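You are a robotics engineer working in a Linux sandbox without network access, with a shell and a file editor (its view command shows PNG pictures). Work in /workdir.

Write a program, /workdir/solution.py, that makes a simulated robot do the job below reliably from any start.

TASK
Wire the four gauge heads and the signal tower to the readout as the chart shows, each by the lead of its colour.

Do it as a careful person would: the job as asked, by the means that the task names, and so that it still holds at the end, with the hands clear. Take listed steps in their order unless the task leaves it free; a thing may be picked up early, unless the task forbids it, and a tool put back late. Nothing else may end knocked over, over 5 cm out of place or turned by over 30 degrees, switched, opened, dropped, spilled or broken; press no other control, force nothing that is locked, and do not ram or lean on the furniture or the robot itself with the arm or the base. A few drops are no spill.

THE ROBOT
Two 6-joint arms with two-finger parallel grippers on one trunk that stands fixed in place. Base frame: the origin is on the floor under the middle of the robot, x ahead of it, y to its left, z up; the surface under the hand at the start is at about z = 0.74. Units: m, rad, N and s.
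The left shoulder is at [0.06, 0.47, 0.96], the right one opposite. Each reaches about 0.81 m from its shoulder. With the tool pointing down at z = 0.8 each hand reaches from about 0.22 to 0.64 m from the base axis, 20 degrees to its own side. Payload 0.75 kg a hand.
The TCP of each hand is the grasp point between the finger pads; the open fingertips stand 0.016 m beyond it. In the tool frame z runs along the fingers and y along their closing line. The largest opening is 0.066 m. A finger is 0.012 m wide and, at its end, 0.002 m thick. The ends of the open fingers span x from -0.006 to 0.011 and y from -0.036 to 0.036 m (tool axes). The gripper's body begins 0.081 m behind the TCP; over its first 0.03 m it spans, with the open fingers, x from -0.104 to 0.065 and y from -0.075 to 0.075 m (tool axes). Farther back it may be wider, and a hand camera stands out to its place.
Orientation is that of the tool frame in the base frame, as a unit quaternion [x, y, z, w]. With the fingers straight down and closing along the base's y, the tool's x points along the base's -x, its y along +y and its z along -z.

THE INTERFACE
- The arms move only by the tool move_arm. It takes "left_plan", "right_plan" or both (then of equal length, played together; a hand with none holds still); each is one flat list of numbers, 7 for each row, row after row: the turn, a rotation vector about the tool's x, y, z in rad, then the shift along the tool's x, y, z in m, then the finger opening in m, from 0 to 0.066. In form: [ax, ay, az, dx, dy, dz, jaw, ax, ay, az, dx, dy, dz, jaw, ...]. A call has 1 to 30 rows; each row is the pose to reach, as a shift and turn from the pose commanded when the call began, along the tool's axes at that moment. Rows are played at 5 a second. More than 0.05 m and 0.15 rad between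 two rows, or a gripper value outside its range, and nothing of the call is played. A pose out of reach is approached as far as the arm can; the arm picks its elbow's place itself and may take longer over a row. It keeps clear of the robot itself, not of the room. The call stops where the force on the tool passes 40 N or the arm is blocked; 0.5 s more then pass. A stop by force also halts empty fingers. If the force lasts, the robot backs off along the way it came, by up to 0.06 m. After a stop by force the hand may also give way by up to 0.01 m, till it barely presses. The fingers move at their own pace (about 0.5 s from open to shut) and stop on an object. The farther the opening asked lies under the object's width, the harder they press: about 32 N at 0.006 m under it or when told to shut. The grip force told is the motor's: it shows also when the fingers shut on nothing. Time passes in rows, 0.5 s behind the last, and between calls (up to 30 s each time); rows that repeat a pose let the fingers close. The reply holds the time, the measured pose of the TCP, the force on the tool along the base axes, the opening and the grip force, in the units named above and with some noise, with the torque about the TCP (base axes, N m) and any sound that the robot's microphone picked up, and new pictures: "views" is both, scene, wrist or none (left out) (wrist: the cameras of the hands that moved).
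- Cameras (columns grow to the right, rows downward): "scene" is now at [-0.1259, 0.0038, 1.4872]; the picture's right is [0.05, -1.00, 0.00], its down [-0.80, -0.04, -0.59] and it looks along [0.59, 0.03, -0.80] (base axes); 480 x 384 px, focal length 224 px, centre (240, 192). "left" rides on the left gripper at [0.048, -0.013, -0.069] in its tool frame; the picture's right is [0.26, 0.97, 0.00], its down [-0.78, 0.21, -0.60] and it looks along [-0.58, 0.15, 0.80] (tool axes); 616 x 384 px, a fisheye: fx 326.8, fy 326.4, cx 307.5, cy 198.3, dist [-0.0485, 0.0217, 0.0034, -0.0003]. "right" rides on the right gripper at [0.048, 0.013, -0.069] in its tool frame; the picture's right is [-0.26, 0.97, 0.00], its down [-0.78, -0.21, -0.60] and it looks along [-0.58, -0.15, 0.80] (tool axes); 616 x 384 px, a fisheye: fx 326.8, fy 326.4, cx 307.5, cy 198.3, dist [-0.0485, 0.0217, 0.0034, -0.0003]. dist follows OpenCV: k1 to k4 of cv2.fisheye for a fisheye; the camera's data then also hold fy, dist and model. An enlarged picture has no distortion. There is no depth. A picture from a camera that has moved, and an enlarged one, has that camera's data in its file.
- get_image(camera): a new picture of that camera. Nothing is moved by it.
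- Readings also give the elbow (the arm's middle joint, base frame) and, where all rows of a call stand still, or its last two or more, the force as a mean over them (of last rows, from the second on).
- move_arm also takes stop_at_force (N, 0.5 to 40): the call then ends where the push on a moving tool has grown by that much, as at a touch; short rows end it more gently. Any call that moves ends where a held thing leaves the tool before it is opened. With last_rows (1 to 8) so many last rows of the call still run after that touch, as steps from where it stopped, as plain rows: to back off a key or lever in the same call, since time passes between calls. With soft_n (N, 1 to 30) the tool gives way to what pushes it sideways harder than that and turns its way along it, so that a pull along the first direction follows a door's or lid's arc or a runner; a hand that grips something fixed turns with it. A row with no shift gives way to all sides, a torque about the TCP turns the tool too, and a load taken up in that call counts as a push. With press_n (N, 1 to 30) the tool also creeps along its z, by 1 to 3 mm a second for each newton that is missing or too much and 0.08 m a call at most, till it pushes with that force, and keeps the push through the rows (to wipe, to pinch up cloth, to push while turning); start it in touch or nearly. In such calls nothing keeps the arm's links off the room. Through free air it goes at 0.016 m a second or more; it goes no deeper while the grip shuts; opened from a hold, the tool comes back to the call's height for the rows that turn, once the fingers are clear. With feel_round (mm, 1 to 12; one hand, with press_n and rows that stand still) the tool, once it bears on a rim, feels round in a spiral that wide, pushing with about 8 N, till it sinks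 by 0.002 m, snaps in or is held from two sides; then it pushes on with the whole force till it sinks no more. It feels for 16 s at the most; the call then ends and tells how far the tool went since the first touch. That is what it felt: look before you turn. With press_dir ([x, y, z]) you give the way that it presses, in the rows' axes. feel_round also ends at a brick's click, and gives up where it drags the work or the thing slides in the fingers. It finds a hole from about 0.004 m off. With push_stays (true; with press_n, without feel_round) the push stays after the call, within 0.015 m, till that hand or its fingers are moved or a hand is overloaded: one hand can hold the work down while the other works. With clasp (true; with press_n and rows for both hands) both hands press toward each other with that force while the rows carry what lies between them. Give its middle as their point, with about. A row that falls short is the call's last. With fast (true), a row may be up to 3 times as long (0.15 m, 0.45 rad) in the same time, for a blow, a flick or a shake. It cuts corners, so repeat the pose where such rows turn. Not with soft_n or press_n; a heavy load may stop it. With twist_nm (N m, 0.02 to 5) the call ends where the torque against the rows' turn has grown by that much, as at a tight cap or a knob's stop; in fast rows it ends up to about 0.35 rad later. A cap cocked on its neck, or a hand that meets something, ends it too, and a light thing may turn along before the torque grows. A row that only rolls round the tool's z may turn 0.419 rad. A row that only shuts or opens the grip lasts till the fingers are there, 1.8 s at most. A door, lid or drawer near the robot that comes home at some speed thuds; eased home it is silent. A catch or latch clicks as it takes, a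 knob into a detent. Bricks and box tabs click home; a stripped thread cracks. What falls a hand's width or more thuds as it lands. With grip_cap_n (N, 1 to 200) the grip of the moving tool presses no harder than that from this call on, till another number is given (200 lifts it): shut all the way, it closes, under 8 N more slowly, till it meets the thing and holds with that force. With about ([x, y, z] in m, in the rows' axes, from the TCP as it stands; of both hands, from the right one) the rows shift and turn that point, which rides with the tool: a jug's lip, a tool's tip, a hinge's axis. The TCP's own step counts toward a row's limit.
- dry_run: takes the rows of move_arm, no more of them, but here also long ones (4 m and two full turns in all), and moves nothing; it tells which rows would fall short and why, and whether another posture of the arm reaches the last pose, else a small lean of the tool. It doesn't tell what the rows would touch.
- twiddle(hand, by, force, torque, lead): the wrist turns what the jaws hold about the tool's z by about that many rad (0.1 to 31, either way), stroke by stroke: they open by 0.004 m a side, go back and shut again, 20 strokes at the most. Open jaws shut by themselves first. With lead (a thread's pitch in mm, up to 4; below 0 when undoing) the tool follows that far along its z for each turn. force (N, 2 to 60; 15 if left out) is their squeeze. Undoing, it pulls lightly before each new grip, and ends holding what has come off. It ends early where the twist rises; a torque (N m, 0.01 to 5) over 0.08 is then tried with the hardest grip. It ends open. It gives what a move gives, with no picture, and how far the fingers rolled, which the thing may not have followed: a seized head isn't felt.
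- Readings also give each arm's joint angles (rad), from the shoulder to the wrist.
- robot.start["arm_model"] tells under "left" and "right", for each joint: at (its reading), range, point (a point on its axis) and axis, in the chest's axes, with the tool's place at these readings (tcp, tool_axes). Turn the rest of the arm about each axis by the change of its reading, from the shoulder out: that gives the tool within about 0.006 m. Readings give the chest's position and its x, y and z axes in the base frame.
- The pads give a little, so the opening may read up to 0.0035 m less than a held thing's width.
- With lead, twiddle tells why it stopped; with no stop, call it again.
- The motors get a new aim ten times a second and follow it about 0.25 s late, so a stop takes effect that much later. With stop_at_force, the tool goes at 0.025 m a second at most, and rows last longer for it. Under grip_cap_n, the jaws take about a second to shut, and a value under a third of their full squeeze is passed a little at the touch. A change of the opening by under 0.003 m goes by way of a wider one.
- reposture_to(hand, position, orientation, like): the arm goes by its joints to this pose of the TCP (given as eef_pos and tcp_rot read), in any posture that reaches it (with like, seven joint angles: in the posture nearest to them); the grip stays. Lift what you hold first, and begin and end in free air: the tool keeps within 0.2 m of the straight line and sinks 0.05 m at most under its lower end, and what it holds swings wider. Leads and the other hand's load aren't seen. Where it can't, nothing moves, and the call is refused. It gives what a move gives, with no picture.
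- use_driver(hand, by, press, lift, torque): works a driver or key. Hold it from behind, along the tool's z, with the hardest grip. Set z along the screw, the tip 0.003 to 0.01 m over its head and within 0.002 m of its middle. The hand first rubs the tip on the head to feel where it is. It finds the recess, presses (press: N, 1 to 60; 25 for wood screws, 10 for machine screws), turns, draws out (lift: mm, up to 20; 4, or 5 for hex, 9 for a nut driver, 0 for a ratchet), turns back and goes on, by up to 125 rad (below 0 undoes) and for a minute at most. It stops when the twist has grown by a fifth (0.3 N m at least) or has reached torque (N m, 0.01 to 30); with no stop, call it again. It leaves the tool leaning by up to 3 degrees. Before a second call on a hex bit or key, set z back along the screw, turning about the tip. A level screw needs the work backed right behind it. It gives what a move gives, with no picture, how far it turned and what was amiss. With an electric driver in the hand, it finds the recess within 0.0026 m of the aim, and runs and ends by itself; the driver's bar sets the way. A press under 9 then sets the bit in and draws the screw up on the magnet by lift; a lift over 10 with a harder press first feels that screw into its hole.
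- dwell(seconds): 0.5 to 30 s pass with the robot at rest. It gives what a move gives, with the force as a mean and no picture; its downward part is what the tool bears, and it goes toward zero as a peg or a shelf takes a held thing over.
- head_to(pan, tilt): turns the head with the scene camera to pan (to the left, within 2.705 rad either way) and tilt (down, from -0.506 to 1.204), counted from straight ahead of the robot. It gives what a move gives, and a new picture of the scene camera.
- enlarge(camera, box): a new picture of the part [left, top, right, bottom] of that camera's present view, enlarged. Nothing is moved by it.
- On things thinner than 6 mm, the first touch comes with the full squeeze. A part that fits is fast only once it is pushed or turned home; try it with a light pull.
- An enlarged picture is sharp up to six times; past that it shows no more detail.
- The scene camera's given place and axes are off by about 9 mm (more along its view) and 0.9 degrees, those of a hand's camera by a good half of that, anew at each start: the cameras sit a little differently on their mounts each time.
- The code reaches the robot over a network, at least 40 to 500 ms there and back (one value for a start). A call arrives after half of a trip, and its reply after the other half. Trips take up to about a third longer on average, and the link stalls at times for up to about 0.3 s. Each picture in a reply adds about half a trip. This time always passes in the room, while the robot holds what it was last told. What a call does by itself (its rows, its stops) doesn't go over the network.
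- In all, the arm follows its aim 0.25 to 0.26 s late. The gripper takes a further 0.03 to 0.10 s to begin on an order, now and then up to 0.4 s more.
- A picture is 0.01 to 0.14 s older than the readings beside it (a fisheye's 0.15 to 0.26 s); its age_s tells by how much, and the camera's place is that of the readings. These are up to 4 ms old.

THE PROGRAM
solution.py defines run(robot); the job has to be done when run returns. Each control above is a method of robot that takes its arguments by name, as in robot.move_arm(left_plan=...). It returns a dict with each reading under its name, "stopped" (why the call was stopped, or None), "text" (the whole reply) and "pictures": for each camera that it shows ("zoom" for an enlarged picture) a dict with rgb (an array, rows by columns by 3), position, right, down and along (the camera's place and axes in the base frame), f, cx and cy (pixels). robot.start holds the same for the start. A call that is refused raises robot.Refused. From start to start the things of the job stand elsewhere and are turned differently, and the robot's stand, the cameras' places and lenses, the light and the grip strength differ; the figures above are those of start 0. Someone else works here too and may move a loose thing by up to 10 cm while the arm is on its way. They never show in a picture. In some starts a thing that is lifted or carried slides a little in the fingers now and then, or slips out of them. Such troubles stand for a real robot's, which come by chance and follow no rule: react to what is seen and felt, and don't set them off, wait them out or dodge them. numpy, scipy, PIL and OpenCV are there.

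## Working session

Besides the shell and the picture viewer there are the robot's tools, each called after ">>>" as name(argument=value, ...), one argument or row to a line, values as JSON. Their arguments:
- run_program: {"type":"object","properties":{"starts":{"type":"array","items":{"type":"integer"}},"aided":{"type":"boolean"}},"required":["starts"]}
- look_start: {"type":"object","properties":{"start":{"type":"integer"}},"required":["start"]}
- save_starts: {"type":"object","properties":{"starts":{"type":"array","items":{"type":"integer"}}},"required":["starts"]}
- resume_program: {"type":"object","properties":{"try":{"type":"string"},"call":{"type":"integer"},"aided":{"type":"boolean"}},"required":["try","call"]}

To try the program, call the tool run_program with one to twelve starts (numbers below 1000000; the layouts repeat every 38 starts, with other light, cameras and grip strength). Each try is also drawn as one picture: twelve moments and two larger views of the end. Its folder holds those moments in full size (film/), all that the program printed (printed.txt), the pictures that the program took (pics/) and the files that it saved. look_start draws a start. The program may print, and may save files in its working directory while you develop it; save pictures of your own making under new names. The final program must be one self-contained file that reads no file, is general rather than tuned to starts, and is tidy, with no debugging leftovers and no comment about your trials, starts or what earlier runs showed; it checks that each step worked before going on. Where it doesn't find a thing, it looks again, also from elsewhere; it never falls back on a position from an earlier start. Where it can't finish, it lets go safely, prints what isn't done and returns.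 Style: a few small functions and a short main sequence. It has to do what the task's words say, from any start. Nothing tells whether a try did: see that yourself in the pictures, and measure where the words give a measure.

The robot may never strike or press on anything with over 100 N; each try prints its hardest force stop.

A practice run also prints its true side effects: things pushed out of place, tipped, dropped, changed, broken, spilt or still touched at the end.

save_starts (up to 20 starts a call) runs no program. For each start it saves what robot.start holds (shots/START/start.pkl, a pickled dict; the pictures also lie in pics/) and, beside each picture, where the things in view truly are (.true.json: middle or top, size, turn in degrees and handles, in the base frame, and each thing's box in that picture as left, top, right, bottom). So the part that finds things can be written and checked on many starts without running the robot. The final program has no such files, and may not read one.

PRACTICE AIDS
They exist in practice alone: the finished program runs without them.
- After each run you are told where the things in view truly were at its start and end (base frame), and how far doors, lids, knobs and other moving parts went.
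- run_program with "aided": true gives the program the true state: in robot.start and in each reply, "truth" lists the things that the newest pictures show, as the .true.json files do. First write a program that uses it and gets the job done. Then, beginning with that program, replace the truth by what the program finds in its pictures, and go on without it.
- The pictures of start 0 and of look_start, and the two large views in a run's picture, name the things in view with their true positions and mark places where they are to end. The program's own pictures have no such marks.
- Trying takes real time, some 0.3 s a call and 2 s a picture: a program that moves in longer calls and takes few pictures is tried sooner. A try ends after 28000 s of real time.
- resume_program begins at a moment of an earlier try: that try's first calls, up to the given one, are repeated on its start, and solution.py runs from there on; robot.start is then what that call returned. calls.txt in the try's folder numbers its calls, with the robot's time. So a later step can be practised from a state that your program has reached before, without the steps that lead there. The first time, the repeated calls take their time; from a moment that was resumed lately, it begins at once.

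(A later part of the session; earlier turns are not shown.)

```bash
cd /workdir && wc -l src/*.py; sed -n 620,1240p solution.py
```

```text
  117 src/a_geometry.py
  485 src/b_vision.py
  184 src/c_arm.py
   89 src/d_calibration.py
  249 src/e_bench.py
  250 src/f_plan.py
  249 src/g_job.py
  193 src/h_room.py
   47 src/i_main.py
 1863 total
             lattice((-0.035, 0.035), (-0.035, 0.035), (0.16, 0.2, 0.25))]
    for height in (0, 0.008, 0.016, 0.025, 0.035, 0.045, 0.055, 0.065, 0.078):
        grown = min(height, 0.065)
        side = opening / 2 + 0.002 + 0.28 * grown
        parts.append(lattice(np.linspace(-0.31 * grown, 0.009 + 0.41 * grown, 4), (-side, side), (height,)))
    return np.vstack(parts)


class Arm:
    """An arm with soft joints whose readings are off by errors that calibration finds."""

    def __init__(self, robot, side):
        model, chest = robot.start["arm_model"][side], np.array(robot.start["chest position"])
        axes, points, self.rest, self.limits = (np.delete(model[key], 2, 0)
                                                for key in ("axis", "point", "at", "range"))
        self.axes, self.points = unit(axes), points + chest
        self.tool_at_rest = frame(turn_of(np.transpose(model["tool_axes"])), model["tcp"] + chest)
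        self.robot, self.side, self.sign = robot, side, 1 if side == "left" else -1
        self.popped = False                                  # a plug was heard coming out
        self.take(robot.start)
        self.aim, self.aim_known, self.jaw = self.tool, True, WIDE
        self.mount = inverse(self.tool @ FINGERTIP) @ given_pose(robot.start["pictures"][side])
        self.fingers = None                                  # where the open fingers show in its camera
        self.errors = np.zeros(12)                           # joint offsets, base shift, camera turn
        self.lags = np.array([-STICTION, STICTION])          # when turning back, and forth

    def chain(self, angles):
        """The tool's pose at these angles, and its Jacobian."""
        link, axes, points = np.eye(4), [], []
        for axis, point, angle in zip(self.axes, self.points, angles - self.rest):
            axes.append(link[:3, :3] @ axis)
            points.append(apply(link, point))
            joint = frame(axis * angle)
            joint[:3, 3] = point - joint[:3, :3] @ point
            link = link @ joint
        tool = link @ self.tool_at_rest
        return tool, np.hstack([axes, np.cross(axes, tool[:3, 3] - points)]).T

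    def unchain(self, goal, angles):
        for _ in range(25):
            tool, jacobian = self.chain(angles)
            miss = np.r_[turn_of(goal[:3, :3] @ tool[:3, :3].T), goal[:3, 3] - tool[:3, 3]]
            if np.abs(miss).max() < 1e-5:
                break
            step = np.linalg.solve(jacobian.T @ jacobian + 1e-5 * np.eye(6), jacobian.T @ miss)
            angles = angles + step * min(1, 0.5 / np.abs(step).max())
        return angles

    def hand_at(self, angles):
        return frame(place=self.errors[6:9]) @ self.chain(angles + self.errors[:6])[0] @ FINGERTIP

    def camera_at(self, angles):
        return self.hand_at(angles) @ frame(self.errors[9:]) @ self.mount

    def angles_for(self, hand, near):
        tool = frame(place=-self.errors[6:9]) @ hand @ inverse(FINGERTIP)
        return self.unchain(tool, near + self.errors[:6]) - self.errors[:6]

    def strain(self, angles, push):
        """How far each joint gives when the fingertips push with that force."""
        tool, jacobian = self.chain(angles + self.errors[:6])
        return jacobian.T @ np.r_[np.cross(tool[:3, :3] @ FINGERTIP[:3, 3], push), push] / STIFFNESS

    def wrist(self, hand):
        """The way from the shoulder to the wrist."""
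        return apply(hand, (0.0075, 0, 0.216)) - self.points[1] - self.errors[6:9]

    def within_reach(self, hand):
        wrist, reach = self.wrist(hand), REACH if self.aim_known else REACH - 0.02
        return frame(place=unit(wrist) * min(0, reach - np.linalg.norm(wrist))) @ hand

    def torque(self, point, push):
        """What a push asks of the first joint, which is soft and soon counts as blocked."""
        return abs(np.cross(point - self.points[0], push)[2])

    def posture(self, hand, spare=0.0):
        """Joint angles that put the hand there with so many rad to spare, or None."""
        wrist = self.wrist(hand)
        if not 0.12 < np.linalg.norm(wrist) < REACH + 0.02:
            return None
        heading = np.arctan2(wrist[1], wrist[0]) * self.axes[0, 2]
        angles = np.array([heading, 0.4, 1.2, 0, 1.3, 0])
        tool, jacobian = self.chain(angles)
        angles[5] = turn_of(hand @ inverse(tool @ FINGERTIP)) @ jacobian[:3, 5]
        angles = (self.angles_for(hand, angles) + np.pi) % (2 * np.pi) - np.pi
        room = min(*angles - self.limits[:, 0], *self.limits[:, 1] - angles,
                   angles[2] - 0.17, 2.08 - abs(angles[3]), (angles[4] - 0.04) / 2, (3.06 - abs(angles[5])) / 2)
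        return angles if room > 0.03 + spare and distance(self.hand_at(angles), hand) < 0.001 else None

    @property
    def hand(self):
        return self.hand_at(self.angles)

    def take(self, reply):
        self.tool = frame(Rotation.from_quat(reply[self.side + "_tcp_rot"]).as_rotvec(),
                          reply[self.side + "_eef_pos"])
        self.angles = self.unchain(self.tool, np.delete(reply[self.side + "_joint angles"], 2))
        self.opening, self.force = reply[self.side + "_opening"], np.array(reply[self.side + "_force"])
        self.clicked = bool(re.search("heard:.*(snap|click)", reply.get("text", "")))
        self.popped |= bool(re.search("heard:.*pop", reply.get("text", "")))

    def play(self, rows):
        plan = [float(value) for row in rows for value in (*turn_of(row), *row[:3, 3], self.jaw)]
        reply = self.robot.move_arm(**{self.side + "_plan": plan})
        self.take(reply)
        self.aim = frame(turn_of(self.aim @ rows[-1]), apply(self.aim, rows[-1][:3, 3]))
        if reply["stopped"] or re.search("commanded pose is now|out of reach", reply["text"]):
            self.aim, self.aim_known = self.tool, False
            raise Setback(f"the {self.side} arm fell short ({reply['stopped'] or 'out of reach'})")

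    def renew_aim(self):
        """In free air: commands the present pose outright, since rows count from the last command."""
        self.aim, self.aim_known = self.tool, True
        self.take(self.robot.reposture_to(
            hand=self.side, position=self.aim[:3, 3].tolist(), like=np.insert(self.angles, 2, 0).tolist(),
            orientation=Rotation.from_matrix(self.aim[:3, :3]).as_quat().tolist()))

    def send(self, postures):
        """Aims the joints at each posture in turn."""
        aims = [self.aim]
        for angles in np.clip(postures, self.limits[:, 0] + 0.05, self.limits[:, 1] - 0.02):
            aims += between(aims[-1], self.chain(angles)[0], 0.048)
        aims = aims[1:] + aims[-1:]
        for first in range(0, len(aims), 30):
            self.play(inverse(self.aim) @ aims[first:first + 30])

    def follow(self, path, learn=0.0, push=(0, 0, 0)):
        """Moves the hand along poses; each joint is led by its lag, and by what a push asks of it."""
        postures = [self.angles]
        for hand in path:
            postures.append(self.angles_for(hand, postures[-1]))
        forth = np.clip((postures[-1] - postures[-2]) / 0.003 + 0.5, 0, 1)
        lead = self.lags[0] * (1 - forth) + self.lags[1] * forth + self.strain(postures[-1], push)
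        self.send(np.array(postures[1:]) + lead)
        if self.aim_known and distance(self.hand, path[-1]) < 0.025:
            gain = learn * np.array([0.7, 1, 0.8, 0.5, 0.5, 0.5]) * np.where([forth < 0.25, forth > 0.75], 1, 0.4)
            self.lags = np.sort(np.clip(self.lags + gain * (postures[-1] - self.angles), -0.04, 0.04), 0)

    def go(self, hand, learn=0.0):
        self.follow(between(self.hand, hand, 0.02), learn)

    def grip(self, opening):
        self.jaw = opening
        self.play([np.eye(4)] * 3)

    def shut(self):
        """Fingers that press on the bench are eased first."""
        if self.force[2] > 7:
            self.go(self.hand)
        self.grip(SHUT)

    def release(self):
        """Eases off and lets go."""
        if self.jaw == SHUT:
            self.go(self.hand)
            self.grip(min(self.opening + 0.016, WIDE))

    def look(self):
        return View(self.robot.get_image(camera=self.side)["pictures"][self.side], self.camera_at(self.angles))

    def look_at(self, point, width):
        """An enlarged picture, that many metres wide, round a point."""
        view = View(self.robot.start["pictures"][self.side], self.camera_at(self.angles))
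        half = min(view.focal[0] * width / 2 / np.linalg.norm(point - view.camera[:3, 3]), 150)
        middle = np.clip(view.project(point), half, np.array(view.rgb.shape[1::-1]) - half)
        reply = self.robot.enlarge(camera=self.side, box=np.r_[middle - half, middle + half].round().tolist())
        return View(reply["pictures"]["zoom"], view.camera)


# ---------------------------------------------------------------- calibration

ARM_DOUBT = np.r_[np.radians([1, 1, 1, 3, 3, 3]), [0.005] * 3, np.radians([0.5] * 3)]
HEAD_DOUBT = np.r_[np.radians([0.8] * 3), 0.007, 0.007, 0.018]
VIEWPOINTS = ((-0.18, 0.06, 0.19, -10, -10, 38), (-0.12, 0.0, 0.11, 0, -20, 30),
              (-0.13, 0.03, 0.12, 40, -10, 25), (-0.10, 0.05, 0.17, 65, 0, 12),
              (-0.12, 0.15, 0.08, 0, 10, 20), (-0.12, 0.24, 0.12, 10, -15, 15),
              (-0.12, 0.12, 0.12, -45, 0, 30), (-0.10, 0.13, 0.17, -75, 0, 20),
              (-0.19, 0.05, 0.06, -30, 0, 18))


def centre_mount(arm, views):
    """Shifts the hand camera's place so that the open fingertips lie where it sees them."""
    grey = np.max([blur(view.rgb.mean(2), 0.7) for view in views], 0)
    labels, parts = blobs(grey < 0.6 * np.median(grey[:80]))
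    fingers = np.isin(labels, [k for k, _, top, _, height, _ in parts if top + height == len(grey)])
    arm.fingers = morph(fingers, cv2.MORPH_DILATE, 7)
    rays = views[0].rays(np.argwhere(fingers)[:, ::-1]) @ arm.mount[:3, :3].T
    rays, eye = rays / -rays[:, 2:], arm.mount[:3, 3]
    x, y, _ = (eye + rays * eye[2]).T
    tips = [rays[np.argmin(np.where(side * y > 0, x + 0.5 * side * y, 1))] for side in (1, -1)]
    seen_from = -np.mean(tips, 0) * arm.opening / (tips[0][1] - tips[1][1])
    if np.linalg.norm(seen_from - eye) < 0.025:
        arm.mount[:3, 3] = seen_from


def match_rings(view, marks, sockets, doubt):
    """(ray in the camera, socket) for the marks that one small turn of the camera explains."""
    seen = view.rays([pixel for _, pixel, _ in marks])
    places = apply(inverse(view.camera), [socket.at[:3, 3] for socket in sockets])
    expected, sizes = unit(places), 0.018 * view.focal[0] / np.linalg.norm(places, axis=1)
    pairs = np.array([(m, s) for m, (ring, _, size) in enumerate(marks) for s, socket in enumerate(sockets)
                      if ring is socket.ring and 0.7 < size / sizes[s] < 1.4
                      and np.linalg.norm(seen[m] - expected[s]) < 3 * doubt])
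    best, most = [], 1.0
    for two in itertools.combinations(pairs, 2):
        m, s = np.transpose(two)
        if m[0] != m[1] and s[0] != s[1]:
            turn = Rotation.align_vectors(expected[s], seen[m])[0]
            miss = np.linalg.norm(turn.apply(seen[pairs[:, 0]]) - expected[pairs[:, 1]], axis=1) / 0.03
            score = np.maximum(1 - miss ** 2, 0).sum() - 0.2 * (turn.magnitude() / doubt) ** 2
            if score > most:
                best, most = pairs[miss < 1], score
    return [(seen[m], sockets[s]) for m, s in best]


def adjust(bench, sightings):
    """Fits the errors of the arms and of the scene camera to (arm, angles, matched rings)."""
    rays = apply(inverse(bench.camera), [socket.at[:3, 3] for socket in bench.sockets])
    doubts = np.r_[HEAD_DOUBT, ARM_DOUBT, ARM_DOUBT]

    def misses(scaled):
        bench.camera_error, bench.arms[0].errors, bench.arms[1].errors = np.split(scaled * doubts, (6, 18))
        camera = bench.camera
        for socket, ray in zip(bench.sockets, rays @ camera[:3, :3].T):
            socket.at[:3, 3] = camera[:3, 3] + ray * (SOCKET_Z - camera[2, 3]) / ray[2]
        found = [(distance(a.at, b.at) - PORT_PITCH) / 0.0003 for a, b in zip(bench.ports, bench.ports[1:])]
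        for arm, angles, matches in sightings:
            into_camera = inverse(arm.camera_at(angles))
            for ray, socket in matches:
                found.extend((unit(apply(into_camera, socket.at[:3, 3])) - ray) / 0.005)
        return np.r_[scaled, np.arcsinh(found)]

    start = np.r_[bench.camera_error, bench.arms[0].errors, bench.arms[1].errors] / doubts
    misses(start + least_squares(lambda step: misses(start + step), 0 * start, method="lm", ftol=1e-3).x)


def calibrate(bench):
    """Each hand looks at the sockets from several sides, which shows how its readings are off."""
    sightings = []
    adjust(bench, sightings)
    bench.align_ports(bench.ports)
    for arm, port in zip(bench.arms, (bench.ports[0], bench.ports[-1])):
        mirror = (1, arm.sign, 1, arm.sign, arm.sign, 1)
        hands = [port.at @ pose(*np.multiply(viewpoint, mirror)) for viewpoint in VIEWPOINTS]
        shots = [(angles, view := arm.look(), ring_marks(view)) for angles in bench.tour(arm, hands)]
        centre_mount(arm, [view for _, view, _ in shots])
        known = 0
        for angles, view, marks in sorted(shots, key=lambda shot: -len(shot[2])):
            view.camera = arm.camera_at(angles)
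            matches = match_rings(view, marks, bench.sockets, 0.03 if known else 0.09) if marks else []
            if len(matches) >= (2 if known else 5):
                known += 1
                sightings.append((arm, angles, matches))
                adjust(bench, sightings)
        if known < 3:
            raise Setback(f"the {arm.side} hand saw too few sockets")


# ---------------------------------------------------------------- the bench

PLATFORM = (np.eye(4), (-0.3, -0.8, 0.6), (0.18, 0.8, 0.835))           # on which the arms stand
BRINK = (np.eye(4), (0, -0.8, 0.7), (0.236, 0.8, TABLE_Z - 0.007))      # the gap before the bench
CLEAR_PLUG = 1.6                                                        # what a plug in full view scores


class Bench:
    """The arms, the sockets and what the scene camera last saw."""

    def __init__(self, robot):
        self.robot = robot
        self.arms = [Arm(robot, "left"), Arm(robot, "right")]
        self.overview = robot.head_to(pan=0, tilt=0.9)["pictures"]["scene"]
        self.camera_error = np.zeros(6)
        self.ports, self.heads, self.plugs = [], [], []
        self.readout = self.view = self.top = None
        self.courses = {}            # where each lead lay before the first plug went in
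        self.in_vain = []            # the moves that left their socket empty

    @property
    def camera(self):
        return given_pose(self.overview) @ frame(*np.split(self.camera_error, 2))
< truncated lines 292-342 >
...d) else 0.044

        def way(height, back):
            up, over = (frame(place=(0, 0, max(0, height - end[2, 3]))) @ end for end in (start, goal))
            leave, arrive = up[:3, 3] - (back, 0, 0), over[:3, 3] - back * levelled(goal)[:3, 0]
            count = int(max(np.linalg.norm(arrive - leave) / step, turning / 0.125)) + 2
            across = [frame(turn_of(arm.hand_at(angles)), place) for angles, place
                      in zip(np.linspace(arm.angles, last, count), np.linspace(leave, arrive, count))]
            stops = [start, *map(arm.within_reach, (up, *across, over)), goal]
            return [hand for a, b in zip(stops, stops[1:]) if np.abs(a - b).max() > 1e-3
                    for hand in between(a, b, step)] or [goal]

        def cost(path):
            crowding = sum(max(0, 1 - clearance(apply(hand, points), boxes) / 0.015) ** 3 for hand in path)
            return crowding + sum(distance(a, b) for a, b in zip([start] + path, path))

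        arm.follow(min((way(lowest + rise, back) for rise in (0, 0.03, 0.06, 0.1, 0.14)
                        for back in (0, 0.04, 0.09)), key=cost), learn=0.8)
        if distance(arm.hand, goal) > (0.025 if arm.aim_known else 0.1):
            raise Setback(f"the {arm.side} hand did not arrive")

    def park(self, arm):
        self.travel(arm, pose(0.28, 0.5 * arm.sign, 1.03), 0.93)
        if not arm.aim_known:
            arm.renew_aim()

    def tour(self, arm, hands, until=bool):
        """Halts at each of those poses that the hand can safely take, then parks it."""
        arm.jaw = WIDE
        for hand in hands:
            free = clearance(apply(hand, hand_points(WIDE)), self.obstacles()) > 0.025
            if not until() and free and arm.posture(hand, 0.045) is not None:
                self.travel(arm, hand, 0.88)
                yield arm.angles
        self.park(arm)

    def align_ports(self, seen):
        """Places the readout and all its sockets by those that were seen."""
        sides = {port: PORT_PITCH * ((len(self.ports) - 1) / 2 - k) for k, port in enumerate(self.ports)}
        self.readout = levelled(facing(seen[0], seen[-1])) @ pose(y=-(sides[seen[0]] + sides[seen[-1]]) / 2)
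        for port, side in sides.items():
            port.at = self.readout @ pose(y=side)

    def recognise(self, found):
        """Takes sockets that were seen empty for known ones, by label and place; returns the others."""
        def score(new, old):
            apart = distance(new.at, old.at)
            if new.ring is not old.ring or apart > 0.15:
                return 0
            return old.named_in(new.label) + 0.5 * (apart < (0.04 if old.lost else 0.02)) - apart

        scores = np.array([[score(new, old) for old in self.sockets] for new in found]).reshape(-1, len(self.sockets))
        seen = {self.sockets[old]: found[new] for new, old in zip(*linear_sum_assignment(scores, maximize=True))
                if scores[new, old] > 0.66}
        for socket, sight in seen.items():
            socket.at, socket.done, socket.lost = sight.at, False, False
        if seen.keys() & self.ports:
            self.align_ports([port for port in self.ports if port in seen])
        return [sight for sight in found if sight not in seen.values()]

    def survey(self):
        """Looks where the sockets and the loose plugs are now, and which sockets are empty."""
        self.view = self.photograph((max(s.at[0, 3] for s in self.sockets) + 0.03, 0, SOCKET_Z + 0.04))
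        for head in self.heads:
            if head.done:
                head.lost = not see_seated(self.view, head) and any(arm.popped for arm in self.arms)
        for arm in self.arms:
            arm.popped = False
        self.recognise(find_sockets(self.view))
        self.plugs = []
        self.top = self.note_plugs(self.view)
        if not any(socket.done for socket in self.sockets):
            self.courses |= {colour: course(self.loose(colour)) for colour in COLOURS if len(self.loose(colour)) == 2}

    def note_plugs(self, view, colours=COLOURS, least_score=CLEAR_PLUG):
        """A plug that scores less than a clear one has to show its outline, and may lie at the very brink."""
        lenient = least_score < CLEAR_PLUG
        top = TopView(view, [PLATFORM, *self.devices()] + [BRINK] * (not lenient))
        for colour in filter(self.empty, colours):
            for guess in top.plugs(colour, least_score):
                known = [(s.at, 0.026) for s in self.sockets if s.done and s.colour == colour]
                known += [(plug.at, 0.014) for plug in self.loose(colour)]
                fresh = all(np.linalg.norm(middle_of(guess) - view.on_level(view.project(middle_of(at)), guess[2, 3]))
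                            > reach for at, reach in known)
                if fresh and len(known) < 2 and clearance(middle_of(guess)[None], self.devices()) > 0.002:
                    at, found = fit_plug(view, colour, guess, (0, 0, 0.06, 0.0015, 0.0015, 0))
                    if found > 0.4 or not lenient:
                        self.plugs.append(Plug(at, colour, top))
        return top


def assign_colours(bench, chart):
    for end, sockets in enumerate((bench.heads, bench.ports)):
        scores = [[word_match(chart[colour][end], socket.label) if colour in chart else 0.6
                   for colour in COLOURS] for socket in sockets]
        for k, colour in zip(*linear_sum_assignment(scores, maximize=True)):
            sockets[k].colour, sockets[k].word = COLOURS[colour], chart.get(COLOURS[colour], (None, None))[end]


def search_heads(bench):
    """Looks with the hand cameras for the sockets of heads that the scene camera does not show."""
    def complete():
        return sum(not head.lost for head in bench.heads) >= len(COLOURS)

    lost = [head.at for head in bench.heads if head.lost]
    for arm in sorted(bench.arms, key=lambda arm: -arm.sign * (lost[0][1, 3] if lost else -1)):
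        own = sorted((head for head in bench.heads if arm.sign * (head.at - bench.readout)[1, 3] > 0),
                     key=lambda head: -arm.sign * head.at[1, 3])
        places = lost + [head.at @ pose(x, y) for x, y in ((0.12, 0), (0, 0.11), (0, -0.11)) for head in own]
        hands = [place @ pose(yaw=yaw * arm.sign) @ pose(-0.11, 0, 0.155, tilt=22)
                 for place in places for yaw in (-45, -20, 40)]
        if not complete():
            for _ in bench.tour(arm, hands, until=complete):
                found = find_sockets(arm.look_at(apply(arm.hand, (0.045, 0, -0.185)), 0.24))
                fresh = [socket for socket in bench.recognise([s for s in found if s.ring is HEAD_RING])
                         if clearance(apply(socket.at, [HEAD_MIDDLE]), bench.devices()) > 0.02]
                bench.heads += fresh[:len(COLOURS) - len(bench.heads)]
    for head in bench.heads:
        head.lost = False


def search_chart(bench, chart):
    """Reads further rows of the chart with the hand cameras."""
    for arm in bench.arms:
        hands = [bench.readout @ pose(-0.03, side * arm.sign, 0.27, -100 * side * arm.sign, 0, 55)
                 for side in (0.05, 0.15)]
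        if len(chart) < len(COLOURS) - 1:
            for _ in bench.tour(arm, hands):
                view = arm.look_at(apply(bench.readout, (0.2, 0, 0.16)), 0.4)
                chart = read_chart(view, bench.readout) | chart
    return chart


def search_plugs(bench, colour):
    """Looks along the bench's edge and the devices with the hand cameras; in the end a half-covered plug will do."""
    def complete():
        return len(bench.loose(colour)) >= len(bench.empty(colour))

    shown = (bench.top.maps[colour] * bench.top.inland)[:, :350].sum(1) + 1e-6
    near = TopView.CORNER[1] + np.average(np.arange(len(shown)), weights=shown) / 1000
    arms, views = sorted(bench.arms, key=lambda arm: -arm.sign * near), [bench.view]
    for (x, z), arm in itertools.product(((0.255, 0.9), (0.45, 0.97)), arms):
        hands = [pose(x, y * arm.sign, z, -90 * arm.sign)
                 for y in sorted((0.08, 0.2, 0.32, 0.44, 0.56), key=lambda y: abs(y - 0.05 - arm.sign * near))]
        if not complete():
            for _ in bench.tour(arm, hands, until=complete):
                views.append(arm.look())
                views[-1].rgb[arm.fingers] = BLANK
                bench.note_plugs(views[-1])
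    for least_score, view in itertools.product((1.4, 1.15), views):
        if not bench.loose(colour):
            bench.note_plugs(view, [colour], least_score)


def read_station(bench):
    """Finds the sockets, and from the chart which colour of lead each is to get."""
    for arm in bench.arms:
        bench.park(arm)
    view = bench.photograph((0.85, 0, 1.05))
    sockets = find_sockets(view)
    bench.ports, bench.heads = find_ports(view, sockets), [s for s in sockets if s.ring is HEAD_RING]
    if len(bench.ports) != len(COLOURS) or not bench.heads:
        raise Setback("the readout's sockets are not all in view")
    calibrate(bench)
    bench.align_ports(bench.ports)
    view.camera = bench.camera
    chart = search_chart(bench, read_chart(view, bench.readout))
    if len(chart) < len(COLOURS) - 1:
        raise Setback("the chart could not be read")
    search_heads(bench)
    assign_colours(bench, chart)
    bench.heads = [head for head in bench.heads if head.colour]
    for head in bench.heads:
        head.origin = head.at.copy()


# ---------------------------------------------------------------- choosing what to do next

STANDOFF, CABLE_STEP, CLICK_FORCE = 0.014, 0.007, 10
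PLUG_POINTS = lattice((PIN, 0, -0.015, -0.03, -0.045), (-0.006, 0.006), (-0.007,))
FINGER_ROOM = lattice(np.linspace(-0.024, -0.006, 7), (-0.016, -0.012, 0.012, 0.016))
# The hand's poses in the plug's frame, each with what it costs: for plugging in, and for shifting.
GRIPS = [(abs(tilt - 23) / 20, pose(-back, 0, -0.0044, tilt=tilt))
         for tilt, back in ((23, 0.02), (15, 0.021), (29, 0.019), (36, 0.018))]
ANY_GRIPS = [(cost + (yaw > 0), pose(-BODY / 2, yaw=yaw) @ pose(BODY / 2) @ grip) for yaw in (0, 180)
             for cost, grip in GRIPS + [(1, pose(-0.018, 0, -0.0044))]]


@dataclass(eq=False)
class Hold:
    """How an arm holds a plug at one place; at is the plug's frame there, rolled with the hand."""
    cost: float
    arm: Arm
    grip: np.ndarray
    at: np.ndarray
    roll: float


@dataclass(eq=False)
class Move:
    """What is done with a plug next, on its way to a socket: connect, reseat, hand_over or tug."""
    cost: float
    action: Callable
    plug: Plug
    pick: Hold
    place: Hold
    socket: Socket
    arrived: bool = False          # the plug got as far as the socket's mouth


def holds(arms, grips, at, approach, rolls, boxes, opening=AJAR):
    """For each grip and arm, the best lean round a frame's x axis with which the hand fits there."""
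    steps = np.array([[at @ frame((np.radians(roll), 0, 0)) @ step for step in approach] for roll in rolls])
    boxes = [box for box in boxes if clearance(at[None, :3, 3], [box]) < 0.2]
    for cost, grip in grips:
        hands = steps @ grip
        points = hand_points(opening) @ hands[..., :3, :3].swapaxes(2, 3) + hands[..., None, :3, 3]
        rooms = np.broadcast_to(clearance(points.reshape(len(rolls), -1, 3), boxes), len(rolls))
        costs = cost + 3 * ramp(rooms, 0.012, 0) ** 2 + (np.array(rolls) / max(*rolls, 1)) ** 2
        for arm in arms:
            for k in np.argsort(costs):
                if rooms[k] > 0.001 and all(arm.posture(hand, 0.045) is not None for hand in hands[k]):
                    stretch = ramp(np.linalg.norm(arm.wrist(hands[k, 0])), REACH - 0.018, REACH - 0.004)
                    yield Hold(costs[k] + 2 * stretch, arm, grip, at @ pose(roll=rolls[k]), rolls[k])
                    break


def cheapest(options):
    return min(options, key=lambda option: option.cost, default=None)


def bench_holds(arms, grips, at, boxes):
    return holds(arms, grips, at, (pose(), pose(z=0.045)), range(-24, 25, 8), boxes)


def socket_holds(arms, at, boxes):
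    approach = (pose(-0.004), pose(-PIN - STANDOFF))
    if clearance(apply(at @ approach[1], PLUG_POINTS), boxes) > 0.001:
        for hold in holds(arms, GRIPS, at, approach, range(-48, 49, 8), boxes):
            hold.cost += 4 * ramp(hold.arm.torque(at[:3, 3], CLICK_FORCE * at[:3, 0]), 5.1, 6.1)
            yield hold


def tangle(plug):
    """How much other leads lie on a plug, or where the fingers come down beside it."""
    top = plug.top
    total = top.mean(top.clutter, plug.at, FINGER_ROOM)
    for colour in set(COLOURS) - {plug.colour}:
        rear = -0.025 if colour == "black" else -0.045
        total += 2 * top.mean(top.maps[colour], plug.at, lattice(np.linspace(rear, 0.012, 20), (-0.002, 0, 0.002)))
        total += top.mean(top.maps[colour], plug.at, FINGER_ROOM * (1, 0.65, 1)) * (colour != "black")
    return total


def curve_between(a, b, length):
    """A smooth curve of that length, seen from above, that leaves both frames backward."""
    t = np.linspace(0, 1, 30)
    weights = np.transpose([(1 - t) ** 3, 3 * t * (1 - t) ** 2, 3 * t ** 2 * (1 - t), t ** 3])
    curves = [weights @ np.vstack([apply(a, ends), apply(b, ends[::-1])])[:, :2]
              for bulge in np.arange(0.01, 0.36, 0.005) for ends in [lattice((0, -bulge), (0,))]]
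    return min(np.float32(curves), key=lambda curve: abs(cv2.arcLength(curve, False) - length))


def route(bench, colour):
    """Roughly the curve in which a lead lies once both its ends are in."""
    a, b = ([socket.at @ pose(-BODY - BOOT) for socket in bench.sockets if socket.colour == colour] * 2)[:2]
    return curve_between(a, b, CABLE)


def underfoot(socket, plugs, reach):
    """How many of these plugs lie where a lead that leaves the socket comes down."""
    return sum(ramp(distance(plug.at, socket.at @ pose(-0.04)), reach, reach / 2) for plug in plugs)


def hindrance(bench, colour):
    """How much a lead, once it is in, would lie on the other leads' plugs and before their sockets."""
    curve, others = route(bench, colour), [plug for plug in bench.plugs if plug.colour != colour]
    plugs = [cv2.pointPolygonTest(curve, middle_of(plug.at)[:2], True) for plug in others]
    sockets = [cv2.pointPolygonTest(curve, apply(socket.at, (-0.03, 0, 0))[:2], True)
               for socket in bench.sockets if socket.colour != colour and not socket.done]
    tautness = np.linalg.norm(curve[0] - curve[-1]) / CABLE
    return (tautness * (ramp(np.array(plugs), -0.08, -0.01).sum() + ramp(np.abs(sockets), 0.04, 0.02).sum())
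            + sum(underfoot(socket, others, 0.12) for socket in bench.empty(colour)))


def stopover(bench, move):
    """A free place on the bench where one hand can lay the plug for the one that plugs it in."""
    boxes, around = bench.obstacles(), lattice(np.linspace(-0.045, 0.025, 24), np.linspace(-0.025, 0.025, 17))
    anchors = [s.at @ pose(-0.05) for s in bench.sockets if s.done and s.colour == move.plug.colour]
```

```bash
cd /workdir && sed -n 1240,1625p solution.py
```

```text
    def cost(spot):
        turn = np.linalg.norm(turn_of(inverse(move.plug.at) @ spot))
        return (12 * (1 - bench.top.mean(bench.top.bare, spot, around)) + 0.4 * turn
                + 2 * distance(spot, move.plug.at) + 4 * abs(spot[1, 3] - move.socket.at[1, 3]))

    spots = [pose(x, y, TABLE_Z + PLUG_RADIUS, yaw) for x, y, yaw
             in lattice(np.arange(0.28, 0.5, 0.03), np.arange(-0.42, 0.43, 0.03), range(-90, 91, 30))]
    spots = [spot for spot in spots if 0.04 < distance(spot, move.plug.at) < 0.45
             and all(distance(spot, anchor) < 0.7 * CABLE for anchor in anchors)]
    for spot in sorted(spots, key=cost):
        if clearance(apply(spot, PLUG_POINTS), boxes) > 0.05:
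            approach = (pose(), pose(0.015, 0, 0.045))
            ways = [cheapest(holds([hold.arm], [(0, hold.grip)], spot, approach, (0, -8, 8), boxes))
                    for hold in (move.pick, move.place)]
            if all(ways):
                return ways[0]
    return None


def cable_of(plug):
    """Frames along the cable that leaves a plug, x pointing back to the plug."""
    def shown(at):
        return top.mean(top.maps[plug.colour], at, lattice(np.linspace(-0.024, -0.002, 12), (-0.001, 0.001)))

    top, at = plug.top, plug.at @ pose(-BODY - BOOT)
    while shown(at := max((at @ pose(yaw=yaw) for yaw in range(-30, 31, 5)), key=shown)) > 0.15:
        at = at @ pose(-CABLE_STEP)
        yield at


def course(plugs):
    """Points over a loose lead: as far as it shows from either plug, and bridged where it is hidden.

    A lead that looks too long from above is raised over something; then only its ends count.
    """
    steps = int(0.8 * CABLE / CABLE_STEP)
    short, long = sorted(([plug.at @ pose(-BODY - BOOT), *list(itertools.islice(cable_of(plug), steps))[:-2]]
                          for plug in plugs), key=len)
    short = short[:steps // 2]
    long = long[:steps - len(short)]
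    hidden = CABLE - CABLE_STEP * (len(short) + len(long) - 2)
    points = [*curve_between(short[-1], long[-1], hidden), *(at[:2, 3] for at in short + long)]
    if distance(short[-1], long[-1]) > hidden:
        points = [plug.at[:2, 3] for plug in plugs]
    return np.insert(points, 2, SOCKET_Z, 1)


def company(plug, at):
    """How much of other leads shows round a spot of a plug's cable, or beyond it, as a raised one would."""
    spot, around = frame(place=apply(at, (-0.02, 0, 0))), lattice(range(-12, 36, 2), range(-16, 17, 2)) / 1000
    return sum(plug.top.mean(plug.top.maps[colour], spot, around) for colour in set(COLOURS) - {plug.colour})


def tugs(bench, plug):
    """Moves that draw a plug by its cable out of where it lies."""
    boxes, top = bench.obstacles(), plug.top
    for at in itertools.islice(cable_of(plug), 0, 16, 2):
        pick = cheapest(bench_holds(bench.arms, ANY_GRIPS, at @ pose(z=-0.005), boxes))
        for yaw, length in itertools.product((-50, -25, 0, 25, 50), (0.05, 0.07, 0.09) if pick else ()):
            shift = frame(place=-length * (at @ pose(yaw=yaw))[:3, 0])
            place = cheapest(holds([pick.arm], [(0, pick.grip)], shift @ at, [pose()], (0, -16, 16), boxes))
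            if place:
                cramp = ramp(clearance(apply(shift @ plug.at, PLUG_POINTS), boxes), 0.06, 0.01)
                clutter = tangle(Plug(shift @ plug.at, plug.colour, top)) + top.mean(top.clutter, at, FINGER_ROOM)
                clutter += 0.5 * ramp(top.mean(top.maps[plug.colour], at, lattice((-0.02, -0.014), (0,))), 0.6, 0.2)
                cost = 3 + (pick.cost + place.cost) / 2 + 8 * clutter + 3 * cramp + abs(yaw) / 80
                cost += 20 * company(plug, at) + 5 * distance(at, plug.at)
                yield Move(cost, tug, plug, pick, place, bench.empty(plug.colour)[0])


def plug_moves(bench, plug, ways):
    """All moves for one plug; ways holds for each empty socket how a hand fits there."""
    picks = list(bench_holds(bench.arms, ANY_GRIPS, plug.at, bench.obstacles()))
    others = [other for other in bench.plugs if other is not plug]
    costs = {socket: 4 * distance(plug.at, socket.at) + 3 * underfoot(socket, others, 0.08)
             for socket in ways if ways[socket]}
    for socket, cost in costs.items():
        for pick, place in itertools.product(picks, ways[socket]):
            direct = pick.arm is place.arm and np.allclose(pick.grip, place.grip)
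            yield Move(cost + 16 * tangle(plug) + pick.cost + place.cost + 2.5 * (not direct),
                       connect if direct else hand_over, plug, pick, place, socket)
    for move in tugs(bench, plug) if costs else ():
        move.cost += min(cost + cheapest(ways[socket]).cost for socket, cost in costs.items())
        yield move


def reseats(bench, ways):
    """Moves for a plug that shows in its socket but is not known to be home."""
    for socket in (socket for socket in ways if socket.visited):
        at, found = fit_plug(bench.view, socket.colour, socket.at @ pose(-0.003), (0, 0, 0.05, 0.004, 0.002, 0))
        for hold in ways[socket] if found > 0.45 else ():
            yield Move(hold.cost - 6, reseat, Plug(at, socket.colour, bench.top), hold, hold, socket)


def repetition(move, earlier):
    """How much a move is like an earlier one that left its socket empty."""
    if earlier.arrived and move.socket is earlier.socket:
        return 2 if move.action is tug else (
            0.5 + (move.place.arm is earlier.place.arm) + 0.5 * (move.place.grip is earlier.place.grip))
    if earlier.arrived or move.plug.colour != earlier.plug.colour or move.action is not earlier.action:
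        return 0
    return (0.5 * (move.socket is earlier.socket) + 0.5 * (move.pick.arm is earlier.pick.arm)
            + 0.5 * (move.pick.grip is earlier.pick.grip) + 1.5 * (distance(move.pick.at, earlier.pick.at) < 0.01)
            + 1.0 * (move.action is not connect))


def lead_order(bench):
    """The colours still to do: a lead that is begun comes first, then what hinders least, from right to left."""
    def cost(colour):
        missing = max(len(bench.empty(colour)) - len(bench.loose(colour)), 0)
        away = any(straying(head, head.at) > 1.15 for head in bench.heads if head.colour == colour)
        rightness = [port.colour for port in bench.ports].index(colour)
        return (40 * len(bench.empty(colour)) + 14 * away + 3 * hindrance(bench, colour) - 1.7 * rightness
                + 5 * sum(map(tangle, bench.loose(colour))) + missing)

    return sorted(filter(bench.empty, COLOURS), key=cost)


def choose_move(bench, colour):
    """The best next move for one lead, or None."""
    ways = {socket: list(socket_holds(bench.arms, socket.at, bench.obstacles())) for socket in bench.empty(colour)}
    moves = [*reseats(bench, ways), *(move for plug in bench.loose(colour) for move in plug_moves(bench, plug, ways))]
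    for move in moves:
        move.cost += sum(repetition(move, earlier) for earlier in bench.in_vain)
    stuck = set()
    for move in sorted(moves, key=lambda move: move.cost):
        if move.action is not hand_over:
            return move
        if (move.plug, move.pick.arm, move.place.arm) not in stuck:
            stuck.add((move.plug, move.pick.arm, move.place.arm))
            move.place = stopover(bench, move)
            if move.place:
                return move
    return None


# ---------------------------------------------------------------- handling a plug

CARRY_Z = SOCKET_Z + 0.025
PATIENCE = 6                       # moves in vain after which a lead waits for the others
# How a plug is slid out from under a lead on its front or its rear: forward, up, and its tilt.
OUT_BACKWARD = ((0, 0.02, 0), (-0.004, 0.004, 0), (-0.015, 0.004, -10), (-0.027, 0.004, -20), (-0.04, 0.006, -25))
OUT_FORWARD = ((0, 0.02, 0), (0.004, 0.004, 0), (0.015, 0.006, 5), (0.03, 0.008, 10), (0.045, 0.01, 10))
# Where the pin is aimed, one after the other: toward the arm's own side, and up.
NUDGES = np.array([(0.6, 0.6), (0.6, 0.6), (2, 0.5), (0.5, 2), (0.5, -1.2), (-1.2, 0.3)]) / 1000


def see_held(arm, colour, held):
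    """A close view of the held plug, and its pose in the hand."""
    if not 0.009 < arm.opening < 0.017:
        raise Setback(f"the fingers do not hold the {colour} plug")
    view = arm.look_at((arm.hand @ held)[:3, 3], 0.06)
    at = fit_held_plug(view, colour, arm.hand @ held)
    if at is None:
        raise Setback(f"the {colour} plug sits badly between the fingers")
    return view, inverse(arm.hand) @ at


def grasp(bench, move):
    """Closes the fingers on a plug on the bench; returns where it lies."""
    arm, colour, at = move.pick.arm, move.plug.colour, move.plug.at

    def above(height):
        return at @ pose(roll=move.pick.roll) @ pose(z=height) @ move.pick.grip

    arm.jaw = AJAR - 0.0002 * abs(move.pick.roll)
    bench.travel(arm, above(0.045))
    for height, doubt in ((0.03, 0.005), (0.018, 0.002)):
        arm.go(above(height), learn=0.7)
        view = arm.look_at(middle_of(at), 0.085)
        at, found = fit_plug(view, colour, at, (0, 0.03, 20 * doubt, doubt, doubt, 0.002))
        if arm.posture(above(0)) is None:
            at = levelled(at)
        if found < 0.4 or arm.posture(above(0)) is None:
            raise Setback(f"the {colour} plug does not lie as it seemed to")
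    arm.go(above(0.01), learn=0.5)
    for height in (0.0045, 0.0001 * abs(move.pick.roll)):
        if arm.force[2] < 7:
            arm.go(above(height))
    arm.shut()
    return at


def slide_out(bench, arm, at, hand, steps):
    """Slides a plug, which lay at that pose and was taken by that hand, along the bench; False without room."""
    path = [levelled(at) @ pose(x, 0, z, tilt=tilt) @ inverse(at) @ hand for x, z, tilt in steps]
    path.append(pose(z=0.03) @ path[-1])
    points = np.vstack([hand_points(arm.opening), apply(inverse(hand) @ at, PLUG_POINTS)])
    free = all(clearance(apply(step, points), bench.obstacles()) > 0.001 and arm.posture(step) is not None
               for step in path[2:])
    if free:
        arm.follow(path)
    return free


def pick_up(bench, move):
    """Lifts the plug, and no other lead with it unless all else has failed; returns its pose in the hand."""
    arm, colour, at = move.pick.arm, move.plug.colour, grasp(bench, move)
    hand, held = arm.hand, inverse(move.pick.grip)
    arm.go(at @ pose(roll=move.pick.roll) @ pose(z=0.04) @ move.pick.grip, learn=0.7)
    for first in (True, False):
        view, held = see_held(arm, colour, held)
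        caught = caught_on(view, colour, arm.hand @ held)
        if caught is None:
            return held
        steps = OUT_BACKWARD if caught > -0.007 else OUT_FORWARD if caught < -0.023 else None
        if not (first and steps and slide_out(bench, arm, at, hand, steps)):
            break
    if bench.failures(colour) < PATIENCE:
        raise Setback(f"another lead is caught on the {colour} plug")
    return held


def lay_down(bench, hold):
    bench.travel(hold.arm, pose(z=0.002) @ hold.at @ hold.grip, CARRY_Z, apply(inverse(hold.grip), PLUG_POINTS))


def hand_before(move, held, gap, nudge=(0, 0)):
    """The hand's pose when the tip of the pin is that far in front of the socket."""
    side, up = nudge
    return move.socket.at @ pose(-PIN - gap, side * move.place.arm.sign, up, roll=move.place.roll) @ inverse(held)


def depth_in(move, held):
    return (inverse(move.socket.at) @ move.place.arm.hand @ held)[0, 3] + PIN


def check_hold(move, held):
    arm, socket, hand = move.place.arm, move.socket, hand_before(move, held, -PIN)
    room = clearance(apply(hand, hand_points(arm.opening)), [(socket.at, *socket.shape[0])])
    if room < 0 or arm.posture(hand) is None:
        raise Setback(f"the {socket.colour} plug cannot be pushed in as it is held")


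def see_socket(move, held, doubts, enough):
    """Looks at the held plug and the socket before it; returns the plug's pose in the hand, and if both show."""
    arm, socket = move.place.arm, move.socket
    view, held = see_held(arm, socket.colour, held)
    check_hold(move, held)
    fits = [fit_ring(view, socket.ring, socket.at, doubt * np.array([0, 0, 12, 1, 1, 0.7])) for doubt in doubts]
    at, score = max(((at, found - 25 * distance(at, socket.at)) for at, found in fits), key=lambda fit: fit[1])
    if score > enough:
        socket.at = at
    return held, score > enough


def line_up(move, held, nudge):
    """Brings the pin close before the socket, by sight of both; returns the plug's pose in the hand."""
    arm, socket = move.place.arm, move.socket
    for aside in (0, 0.007, 0.014):
        if aside:
            arm.go(hand_before(move, held, STANDOFF, (-aside, 0)))
        held, seen = see_socket(move, held, (0.0015, 0.004), 0.36)
        if seen:
            break
    else:
        socket.lost = True
        raise Setback(f"the socket for the {socket.colour} plug is not where it was")
    if aside:
        arm.go(hand_before(move, held, STANDOFF + 0.002, nudge))
    arm.go(hand_before(move, held, 0.011, nudge), learn=0.6)
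    held, _ = see_socket(move, held, (0.0015,), 0.31)
    arm.go(hand_before(move, held, 0.007, nudge), learn=0.6)
    if distance(arm.hand, hand_before(move, held, 0.007, nudge)) > 0.007:
        raise Setback(f"something holds the {socket.colour} plug back")
    return held


def off_line(move, hand):
    """How far the hand is beside the line along which it should push to that pose."""
    return np.linalg.norm(np.cross((move.place.arm.hand - hand)[:3, 3], move.socket.at[:3, 0]))


def enter(move, held, nudge):
    """Sets the pin in the hole with little force; False if it has missed."""
    arm = move.place.arm
    arm.go(hand_before(move, held, 0.003, nudge), learn=0.4)
    path = [hand_before(move, held, gap, nudge) for gap in (0.001, -0.001, -0.002, -0.003, -0.005, -0.008)]
    for force in (0, 1.5, 3, 4.5):
        arm.follow(path[-2:] if force else path, push=force * unit((path[-1] - arm.hand)[:3, 3]))
        if depth_in(move, held) > (0.003 if off_line(move, path[-1]) < 0.0025 else -0.001):
            break
    return depth_in(move, held) > 0.003


def push_home(move, held):
    """Pushes harder and harder till the click, bearing down a little so that the device stays."""
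    arm, axis = move.place.arm, move.socket.at[:3, 0]
    path = [frame(place=(PIN - short - depth_in(move, held)) * axis) @ arm.hand for short in (0.004, 0)]
    for force in (7, 9.5, 12, 14, 16, 18, 21):
        with suppress(Setback):
            arm.follow(path, push=force * (axis - (0, 0, 0.25)))
        if arm.clicked:
            return
        if not arm.aim_known or off_line(move, path[-1]) > 0.0035 or depth_in(move, held) > PIN + 0.006:
            break
    raise Setback(f"the {move.socket.colour} plug did not click")


def back_off(move, held):
    """Draws the pin out; a plug that does not come along is let go."""
    move.place.arm.go(hand_before(move, held, STANDOFF))
    if move.arrived and depth_in(move, held) > -0.006:
        move.place.arm.release()


def connect(bench, move):
    arm, socket, held = move.place.arm, move.socket, pick_up(bench, move)
    check_hold(move, held)
    bench.travel(arm, hand_before(move, held, STANDOFF), CARRY_Z, apply(held, PLUG_POINTS))
    for nudge in NUDGES:
        try:
            held = line_up(move, held, nudge)
            move.arrived = socket.visited = True
            if enter(move, held, nudge):
                push_home(move, held)
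                socket.at[:2, 3], socket.done = (arm.hand @ held)[:2, 3], True
                return
        finally:
            if not socket.done:
                back_off(move, held)
    raise Setback(f"the {socket.colour} plug did not find its socket")


def reseat(bench, move):
    """A plug that stays in its socket without a click under the hardest push is home already."""
    at = grasp(bench, move)
    if move.pick.arm.opening > 0.009:
        with suppress(Setback):
            push_home(move, inverse(move.pick.arm.hand) @ at)
        move.socket.done = True


def hand_over(bench, move):
    pick_up(bench, move)
    lay_down(bench, move.place)


def tug(bench, move):
    """Draws a plug by its cable to a freer place, in short stages so that a snag is soon felt."""
    arm, hand = move.pick.arm, move.pick.at @ move.pick.grip
    arm.jaw = AJAR - 0.005
    bench.travel(arm, pose(z=0.04) @ hand)
    for height in (0.025, 0.014):
        arm.go(pose(z=height) @ hand, learn=0.7)
    for height in np.arange(0.0065, -0.004, -0.0015):
        arm.follow([pose(z=height + 0.002) @ hand, pose(z=height) @ hand])
        if arm.force[2] > 5:
            break
    arm.shut()
    arm.go(pose(z=0.012) @ hand)
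    if not 0.001 < arm.opening < 0.004:
        arm.release()
        raise Setback(f"the fingers did not get the {move.plug.colour} cable alone")
    for stage in between(pose(z=0.012) @ hand, pose(z=0.005) @ move.place.at @ move.place.grip, 0.016):
        arm.go(stage)
        if np.linalg.norm((arm.hand - stage)[:2, 3]) > 0.012:
            raise Setback(f"something holds the {move.plug.colour} cable back")


def withdraw(bench, arm):
    """Lets go and takes the hand out of the way."""
    for _ in range(3):
        with suppress(Setback):
            arm.release()
            arm.go(arm.hand @ pose(z=0.035))
            bench.park(arm)
            return


def carry_out(bench, move):
    arm, lags = move.pick.arm, move.pick.arm.lags
    try:
        move.action(bench, move)
    except Setback as setback:
        print(f"Looking again: {setback}.")
        arm.lags = lags
        if arm.jaw == SHUT and arm.opening > 0.005:
            with suppress(Setback):
                lay_down(bench, move.pick)
    if not move.socket.done:
        bench.in_vain.append(replace(move, plug=replace(move.plug, top=None)))
    withdraw(bench, arm)
```

```bash
cd /workdir && sed -n 908,965p solution.py; sed -n 1790,1863p solution.py; grep -n reposture runs/042_start380944/calls.txt | tr '\n' ';'; ls runs/042_start380944/pics | head -12
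```

```text
    def loose(self, colour):
        return [plug for plug in self.plugs if plug.colour == colour]

    def failures(self, colour):
        return sum(move.plug.colour == colour for move in self.in_vain)

    def devices(self, moved=()):
        """Boxes round the devices; moved gives the poses of those heads that are to stand elsewhere."""
        places = {head: head.at for head in self.heads} | dict(moved)
        boxes = [(at, *box) for head, at in places.items() for box in head.shape]
        return boxes if self.readout is None else [(self.readout, *READOUT_SHAPE), *boxes]

    def obstacles(self, moved=()):
        return [PLATFORM, BRINK, *self.devices(moved), *((s.at, *PLUG_SHAPE) for s in self.sockets if s.done)]

    def photograph(self, far_point):
        """A sharp picture of the bench up to a point, put together from enlargements."""
        self.overview = self.robot.get_image(camera="scene")["pictures"]["scene"]
        whole, tile = View(self.overview, self.camera), np.array([80, 64])
        corners = whole.project([(0.2, 0.5, TABLE_Z), (0.2, -0.5, TABLE_Z), far_point])
        counts = np.ceil(np.ptp(corners, axis=0) / tile).astype(int)
        first = np.array([corners[:2, 0].mean(), corners[:2, 1].mean()]) - counts * tile * (0.5, 1)
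        first = np.clip(first.astype(int), 0, whole.rgb.shape[1::-1] - counts * tile)
        pictures, tiles = [], []
        for left, top in first + lattice(*map(range, counts))[:, :2].astype(int) * tile:
            box = np.r_[left, top, (left, top) + tile]
            pictures.append(self.robot.enlarge(camera="scene", box=box.tolist())["pictures"]["zoom"])
            rgb = pictures[-1]["rgb"].astype(np.float32)
            small = cv2.resize(rgb, tile, interpolation=cv2.INTER_AREA).sum(2) + 1
            gains = whole.rgb[box[1]:box[3], box[0]:box[2]].sum(2) / small
            tiles.append(rgb * np.median(gains[small >= small.mean()]))
        rgb = np.hstack([np.vstack(column) for column in np.split(np.array(tiles), counts[0])])
        return View({**pictures[0], "rgb": rgb}, self.camera)

    def travel(self, arm, goal, lowest=0.9, load=np.zeros((0, 3))):
        """Takes the hand to a pose by the shortest way that keeps clear of things."""
        start, last = arm.hand, arm.posture(goal)
        if last is None:
            raise Setback(f"out of the {arm.side} arm's reach")
        points, boxes = np.vstack([hand_points(max(arm.opening, arm.jaw)), load]), self.obstacles()
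        turns = [arm.hand_at(angles) for angles in np.linspace(arm.angles, last, 9)]
        turning = 8 * max(np.linalg.norm(turn_of(inverse(a) @ b)) for a, b in zip(turns, turns[1:]))
        step = 0.03 if len(load) else 0.044

        def way(height, back):
            up, over = (frame(place=(0, 0, max(0, height - end[2, 3]))) @ end for end in (start, goal))
            leave, arrive = up[:3, 3] - (back, 0, 0), over[:3, 3] - back * levelled(goal)[:3, 0]
            count = int(max(np.linalg.norm(arrive - leave) / step, turning / 0.125)) + 2
            across = [frame(turn_of(arm.hand_at(angles)), place) for angles, place
                      in zip(np.linspace(arm.angles, last, count), np.linspace(leave, arrive, count))]
            stops = [start, *map(arm.within_reach, (up, *across, over)), goal]
            return [hand for a, b in zip(stops, stops[1:]) if np.abs(a - b).max() > 1e-3
                    for hand in between(a, b, step)] or [goal]

        def cost(path):
            crowding = sum(max(0, 1 - clearance(apply(hand, points), boxes) / 0.015) ** 3 for hand in path)
            return crowding + sum(distance(a, b) for a, b in zip([start] + path, path))
    arm, hand, head = hold.arm, hold.at @ hold.grip, walk.head
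    arm.jaw = WIDE
    bench.travel(arm, pose(z=0.055) @ hand)
    for height in (0.04, 0.025, 0.012, 0):
        arm.go(pose(z=height) @ hand, learn=0.7)
    arm.shut()
    head.lost = True
    if arm.opening < 0.0155:
        raise Setback("the fingers missed the head in the way")
    for foot, angle in walk.steps:
        swing(arm, head, foot, angle)
    head.lost = False


def make_room(bench):
    """Moves one head that blocks a socket or stands on a lead, or puts one back; False if none has to."""
    for head in bench.heads:
        if misplacement(bench, head, head.at) + cramp(bench, head, {}) > 3.5 and (walk := choose_walk(bench, head)):
            hold = cheapest(handle_holds(bench, walk))
            walk.head.patience -= 1
            try:
                walk_head(bench, walk, hold)
            except Setback as setback:
                print(f"Looking again: {setback}.")
            withdraw(bench, hold.arm)
            return True
    return False


# ---------------------------------------------------------------- the job

MOST_STEPS = 50


def move_plug(bench):
    """Makes the next move of the first lead that has one; a lead that keeps failing waits till last."""
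    for colour in sorted(lead_order(bench), key=lambda colour: bench.failures(colour) // PATIENCE):
        search_plugs(bench, colour)
        if move := choose_move(bench, colour):
            carry_out(bench, move)
            return True
    return False


def wire(bench):
    """One step at a time, each after a fresh look; a lead that is begun is finished before a head is moved."""
    for _ in range(MOST_STEPS):
        bench.survey()
        search_heads(bench)
        begun = any(len(bench.empty(colour)) == 1 for colour in COLOURS)
        if not any(step(bench) for step in ((move_plug, make_room) if begun else (make_room, move_plug))):
            return


def report(bench):
    for colour in COLOURS:
        count = sum(socket.done for socket in bench.sockets if socket.colour == colour)
        if count < 2:
            print(f"Not done: the {colour} lead is plugged in at {count} of its 2 ends.")


def run(robot):
    bench = Bench(robot)
    for _ in range(3):
        try:
            if not any(socket.colour for socket in bench.sockets):
                read_station(bench)
            wire(bench)
            break
        except (Setback, robot.Refused, ValueError, cv2.error) as setback:
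            print(f"Beginning anew: {setback}.")
            for arm in bench.arms:
                withdraw(bench, arm)
    report(bench)
193:193 258.8 s reposture_to;336:336 444.6 s reposture_to;414:414 549.5 s reposture_to;638:638 842.2 s reposture_to;666:666 881.3 s reposture_to;722:722 951.0 s reposture_to;853:853 1115.0 s reposture_to;881:881 1149.1 s reposture_to;992:992 1270.9 s reposture_to;1097:1097 1398.1 s reposture_to;1150:1150 1459.6 s reposture_to;1234:1234 1564.6 s reposture_to;1343:1343 1701.9 s reposture_to;000_left.json
000_left.png
000_right.json
000_right.png
000_scene.json
000_scene.png
001_scene.json
001_scene.png
005_scene.json
005_scene.png
006_zoom.json
006_zoom.png
```

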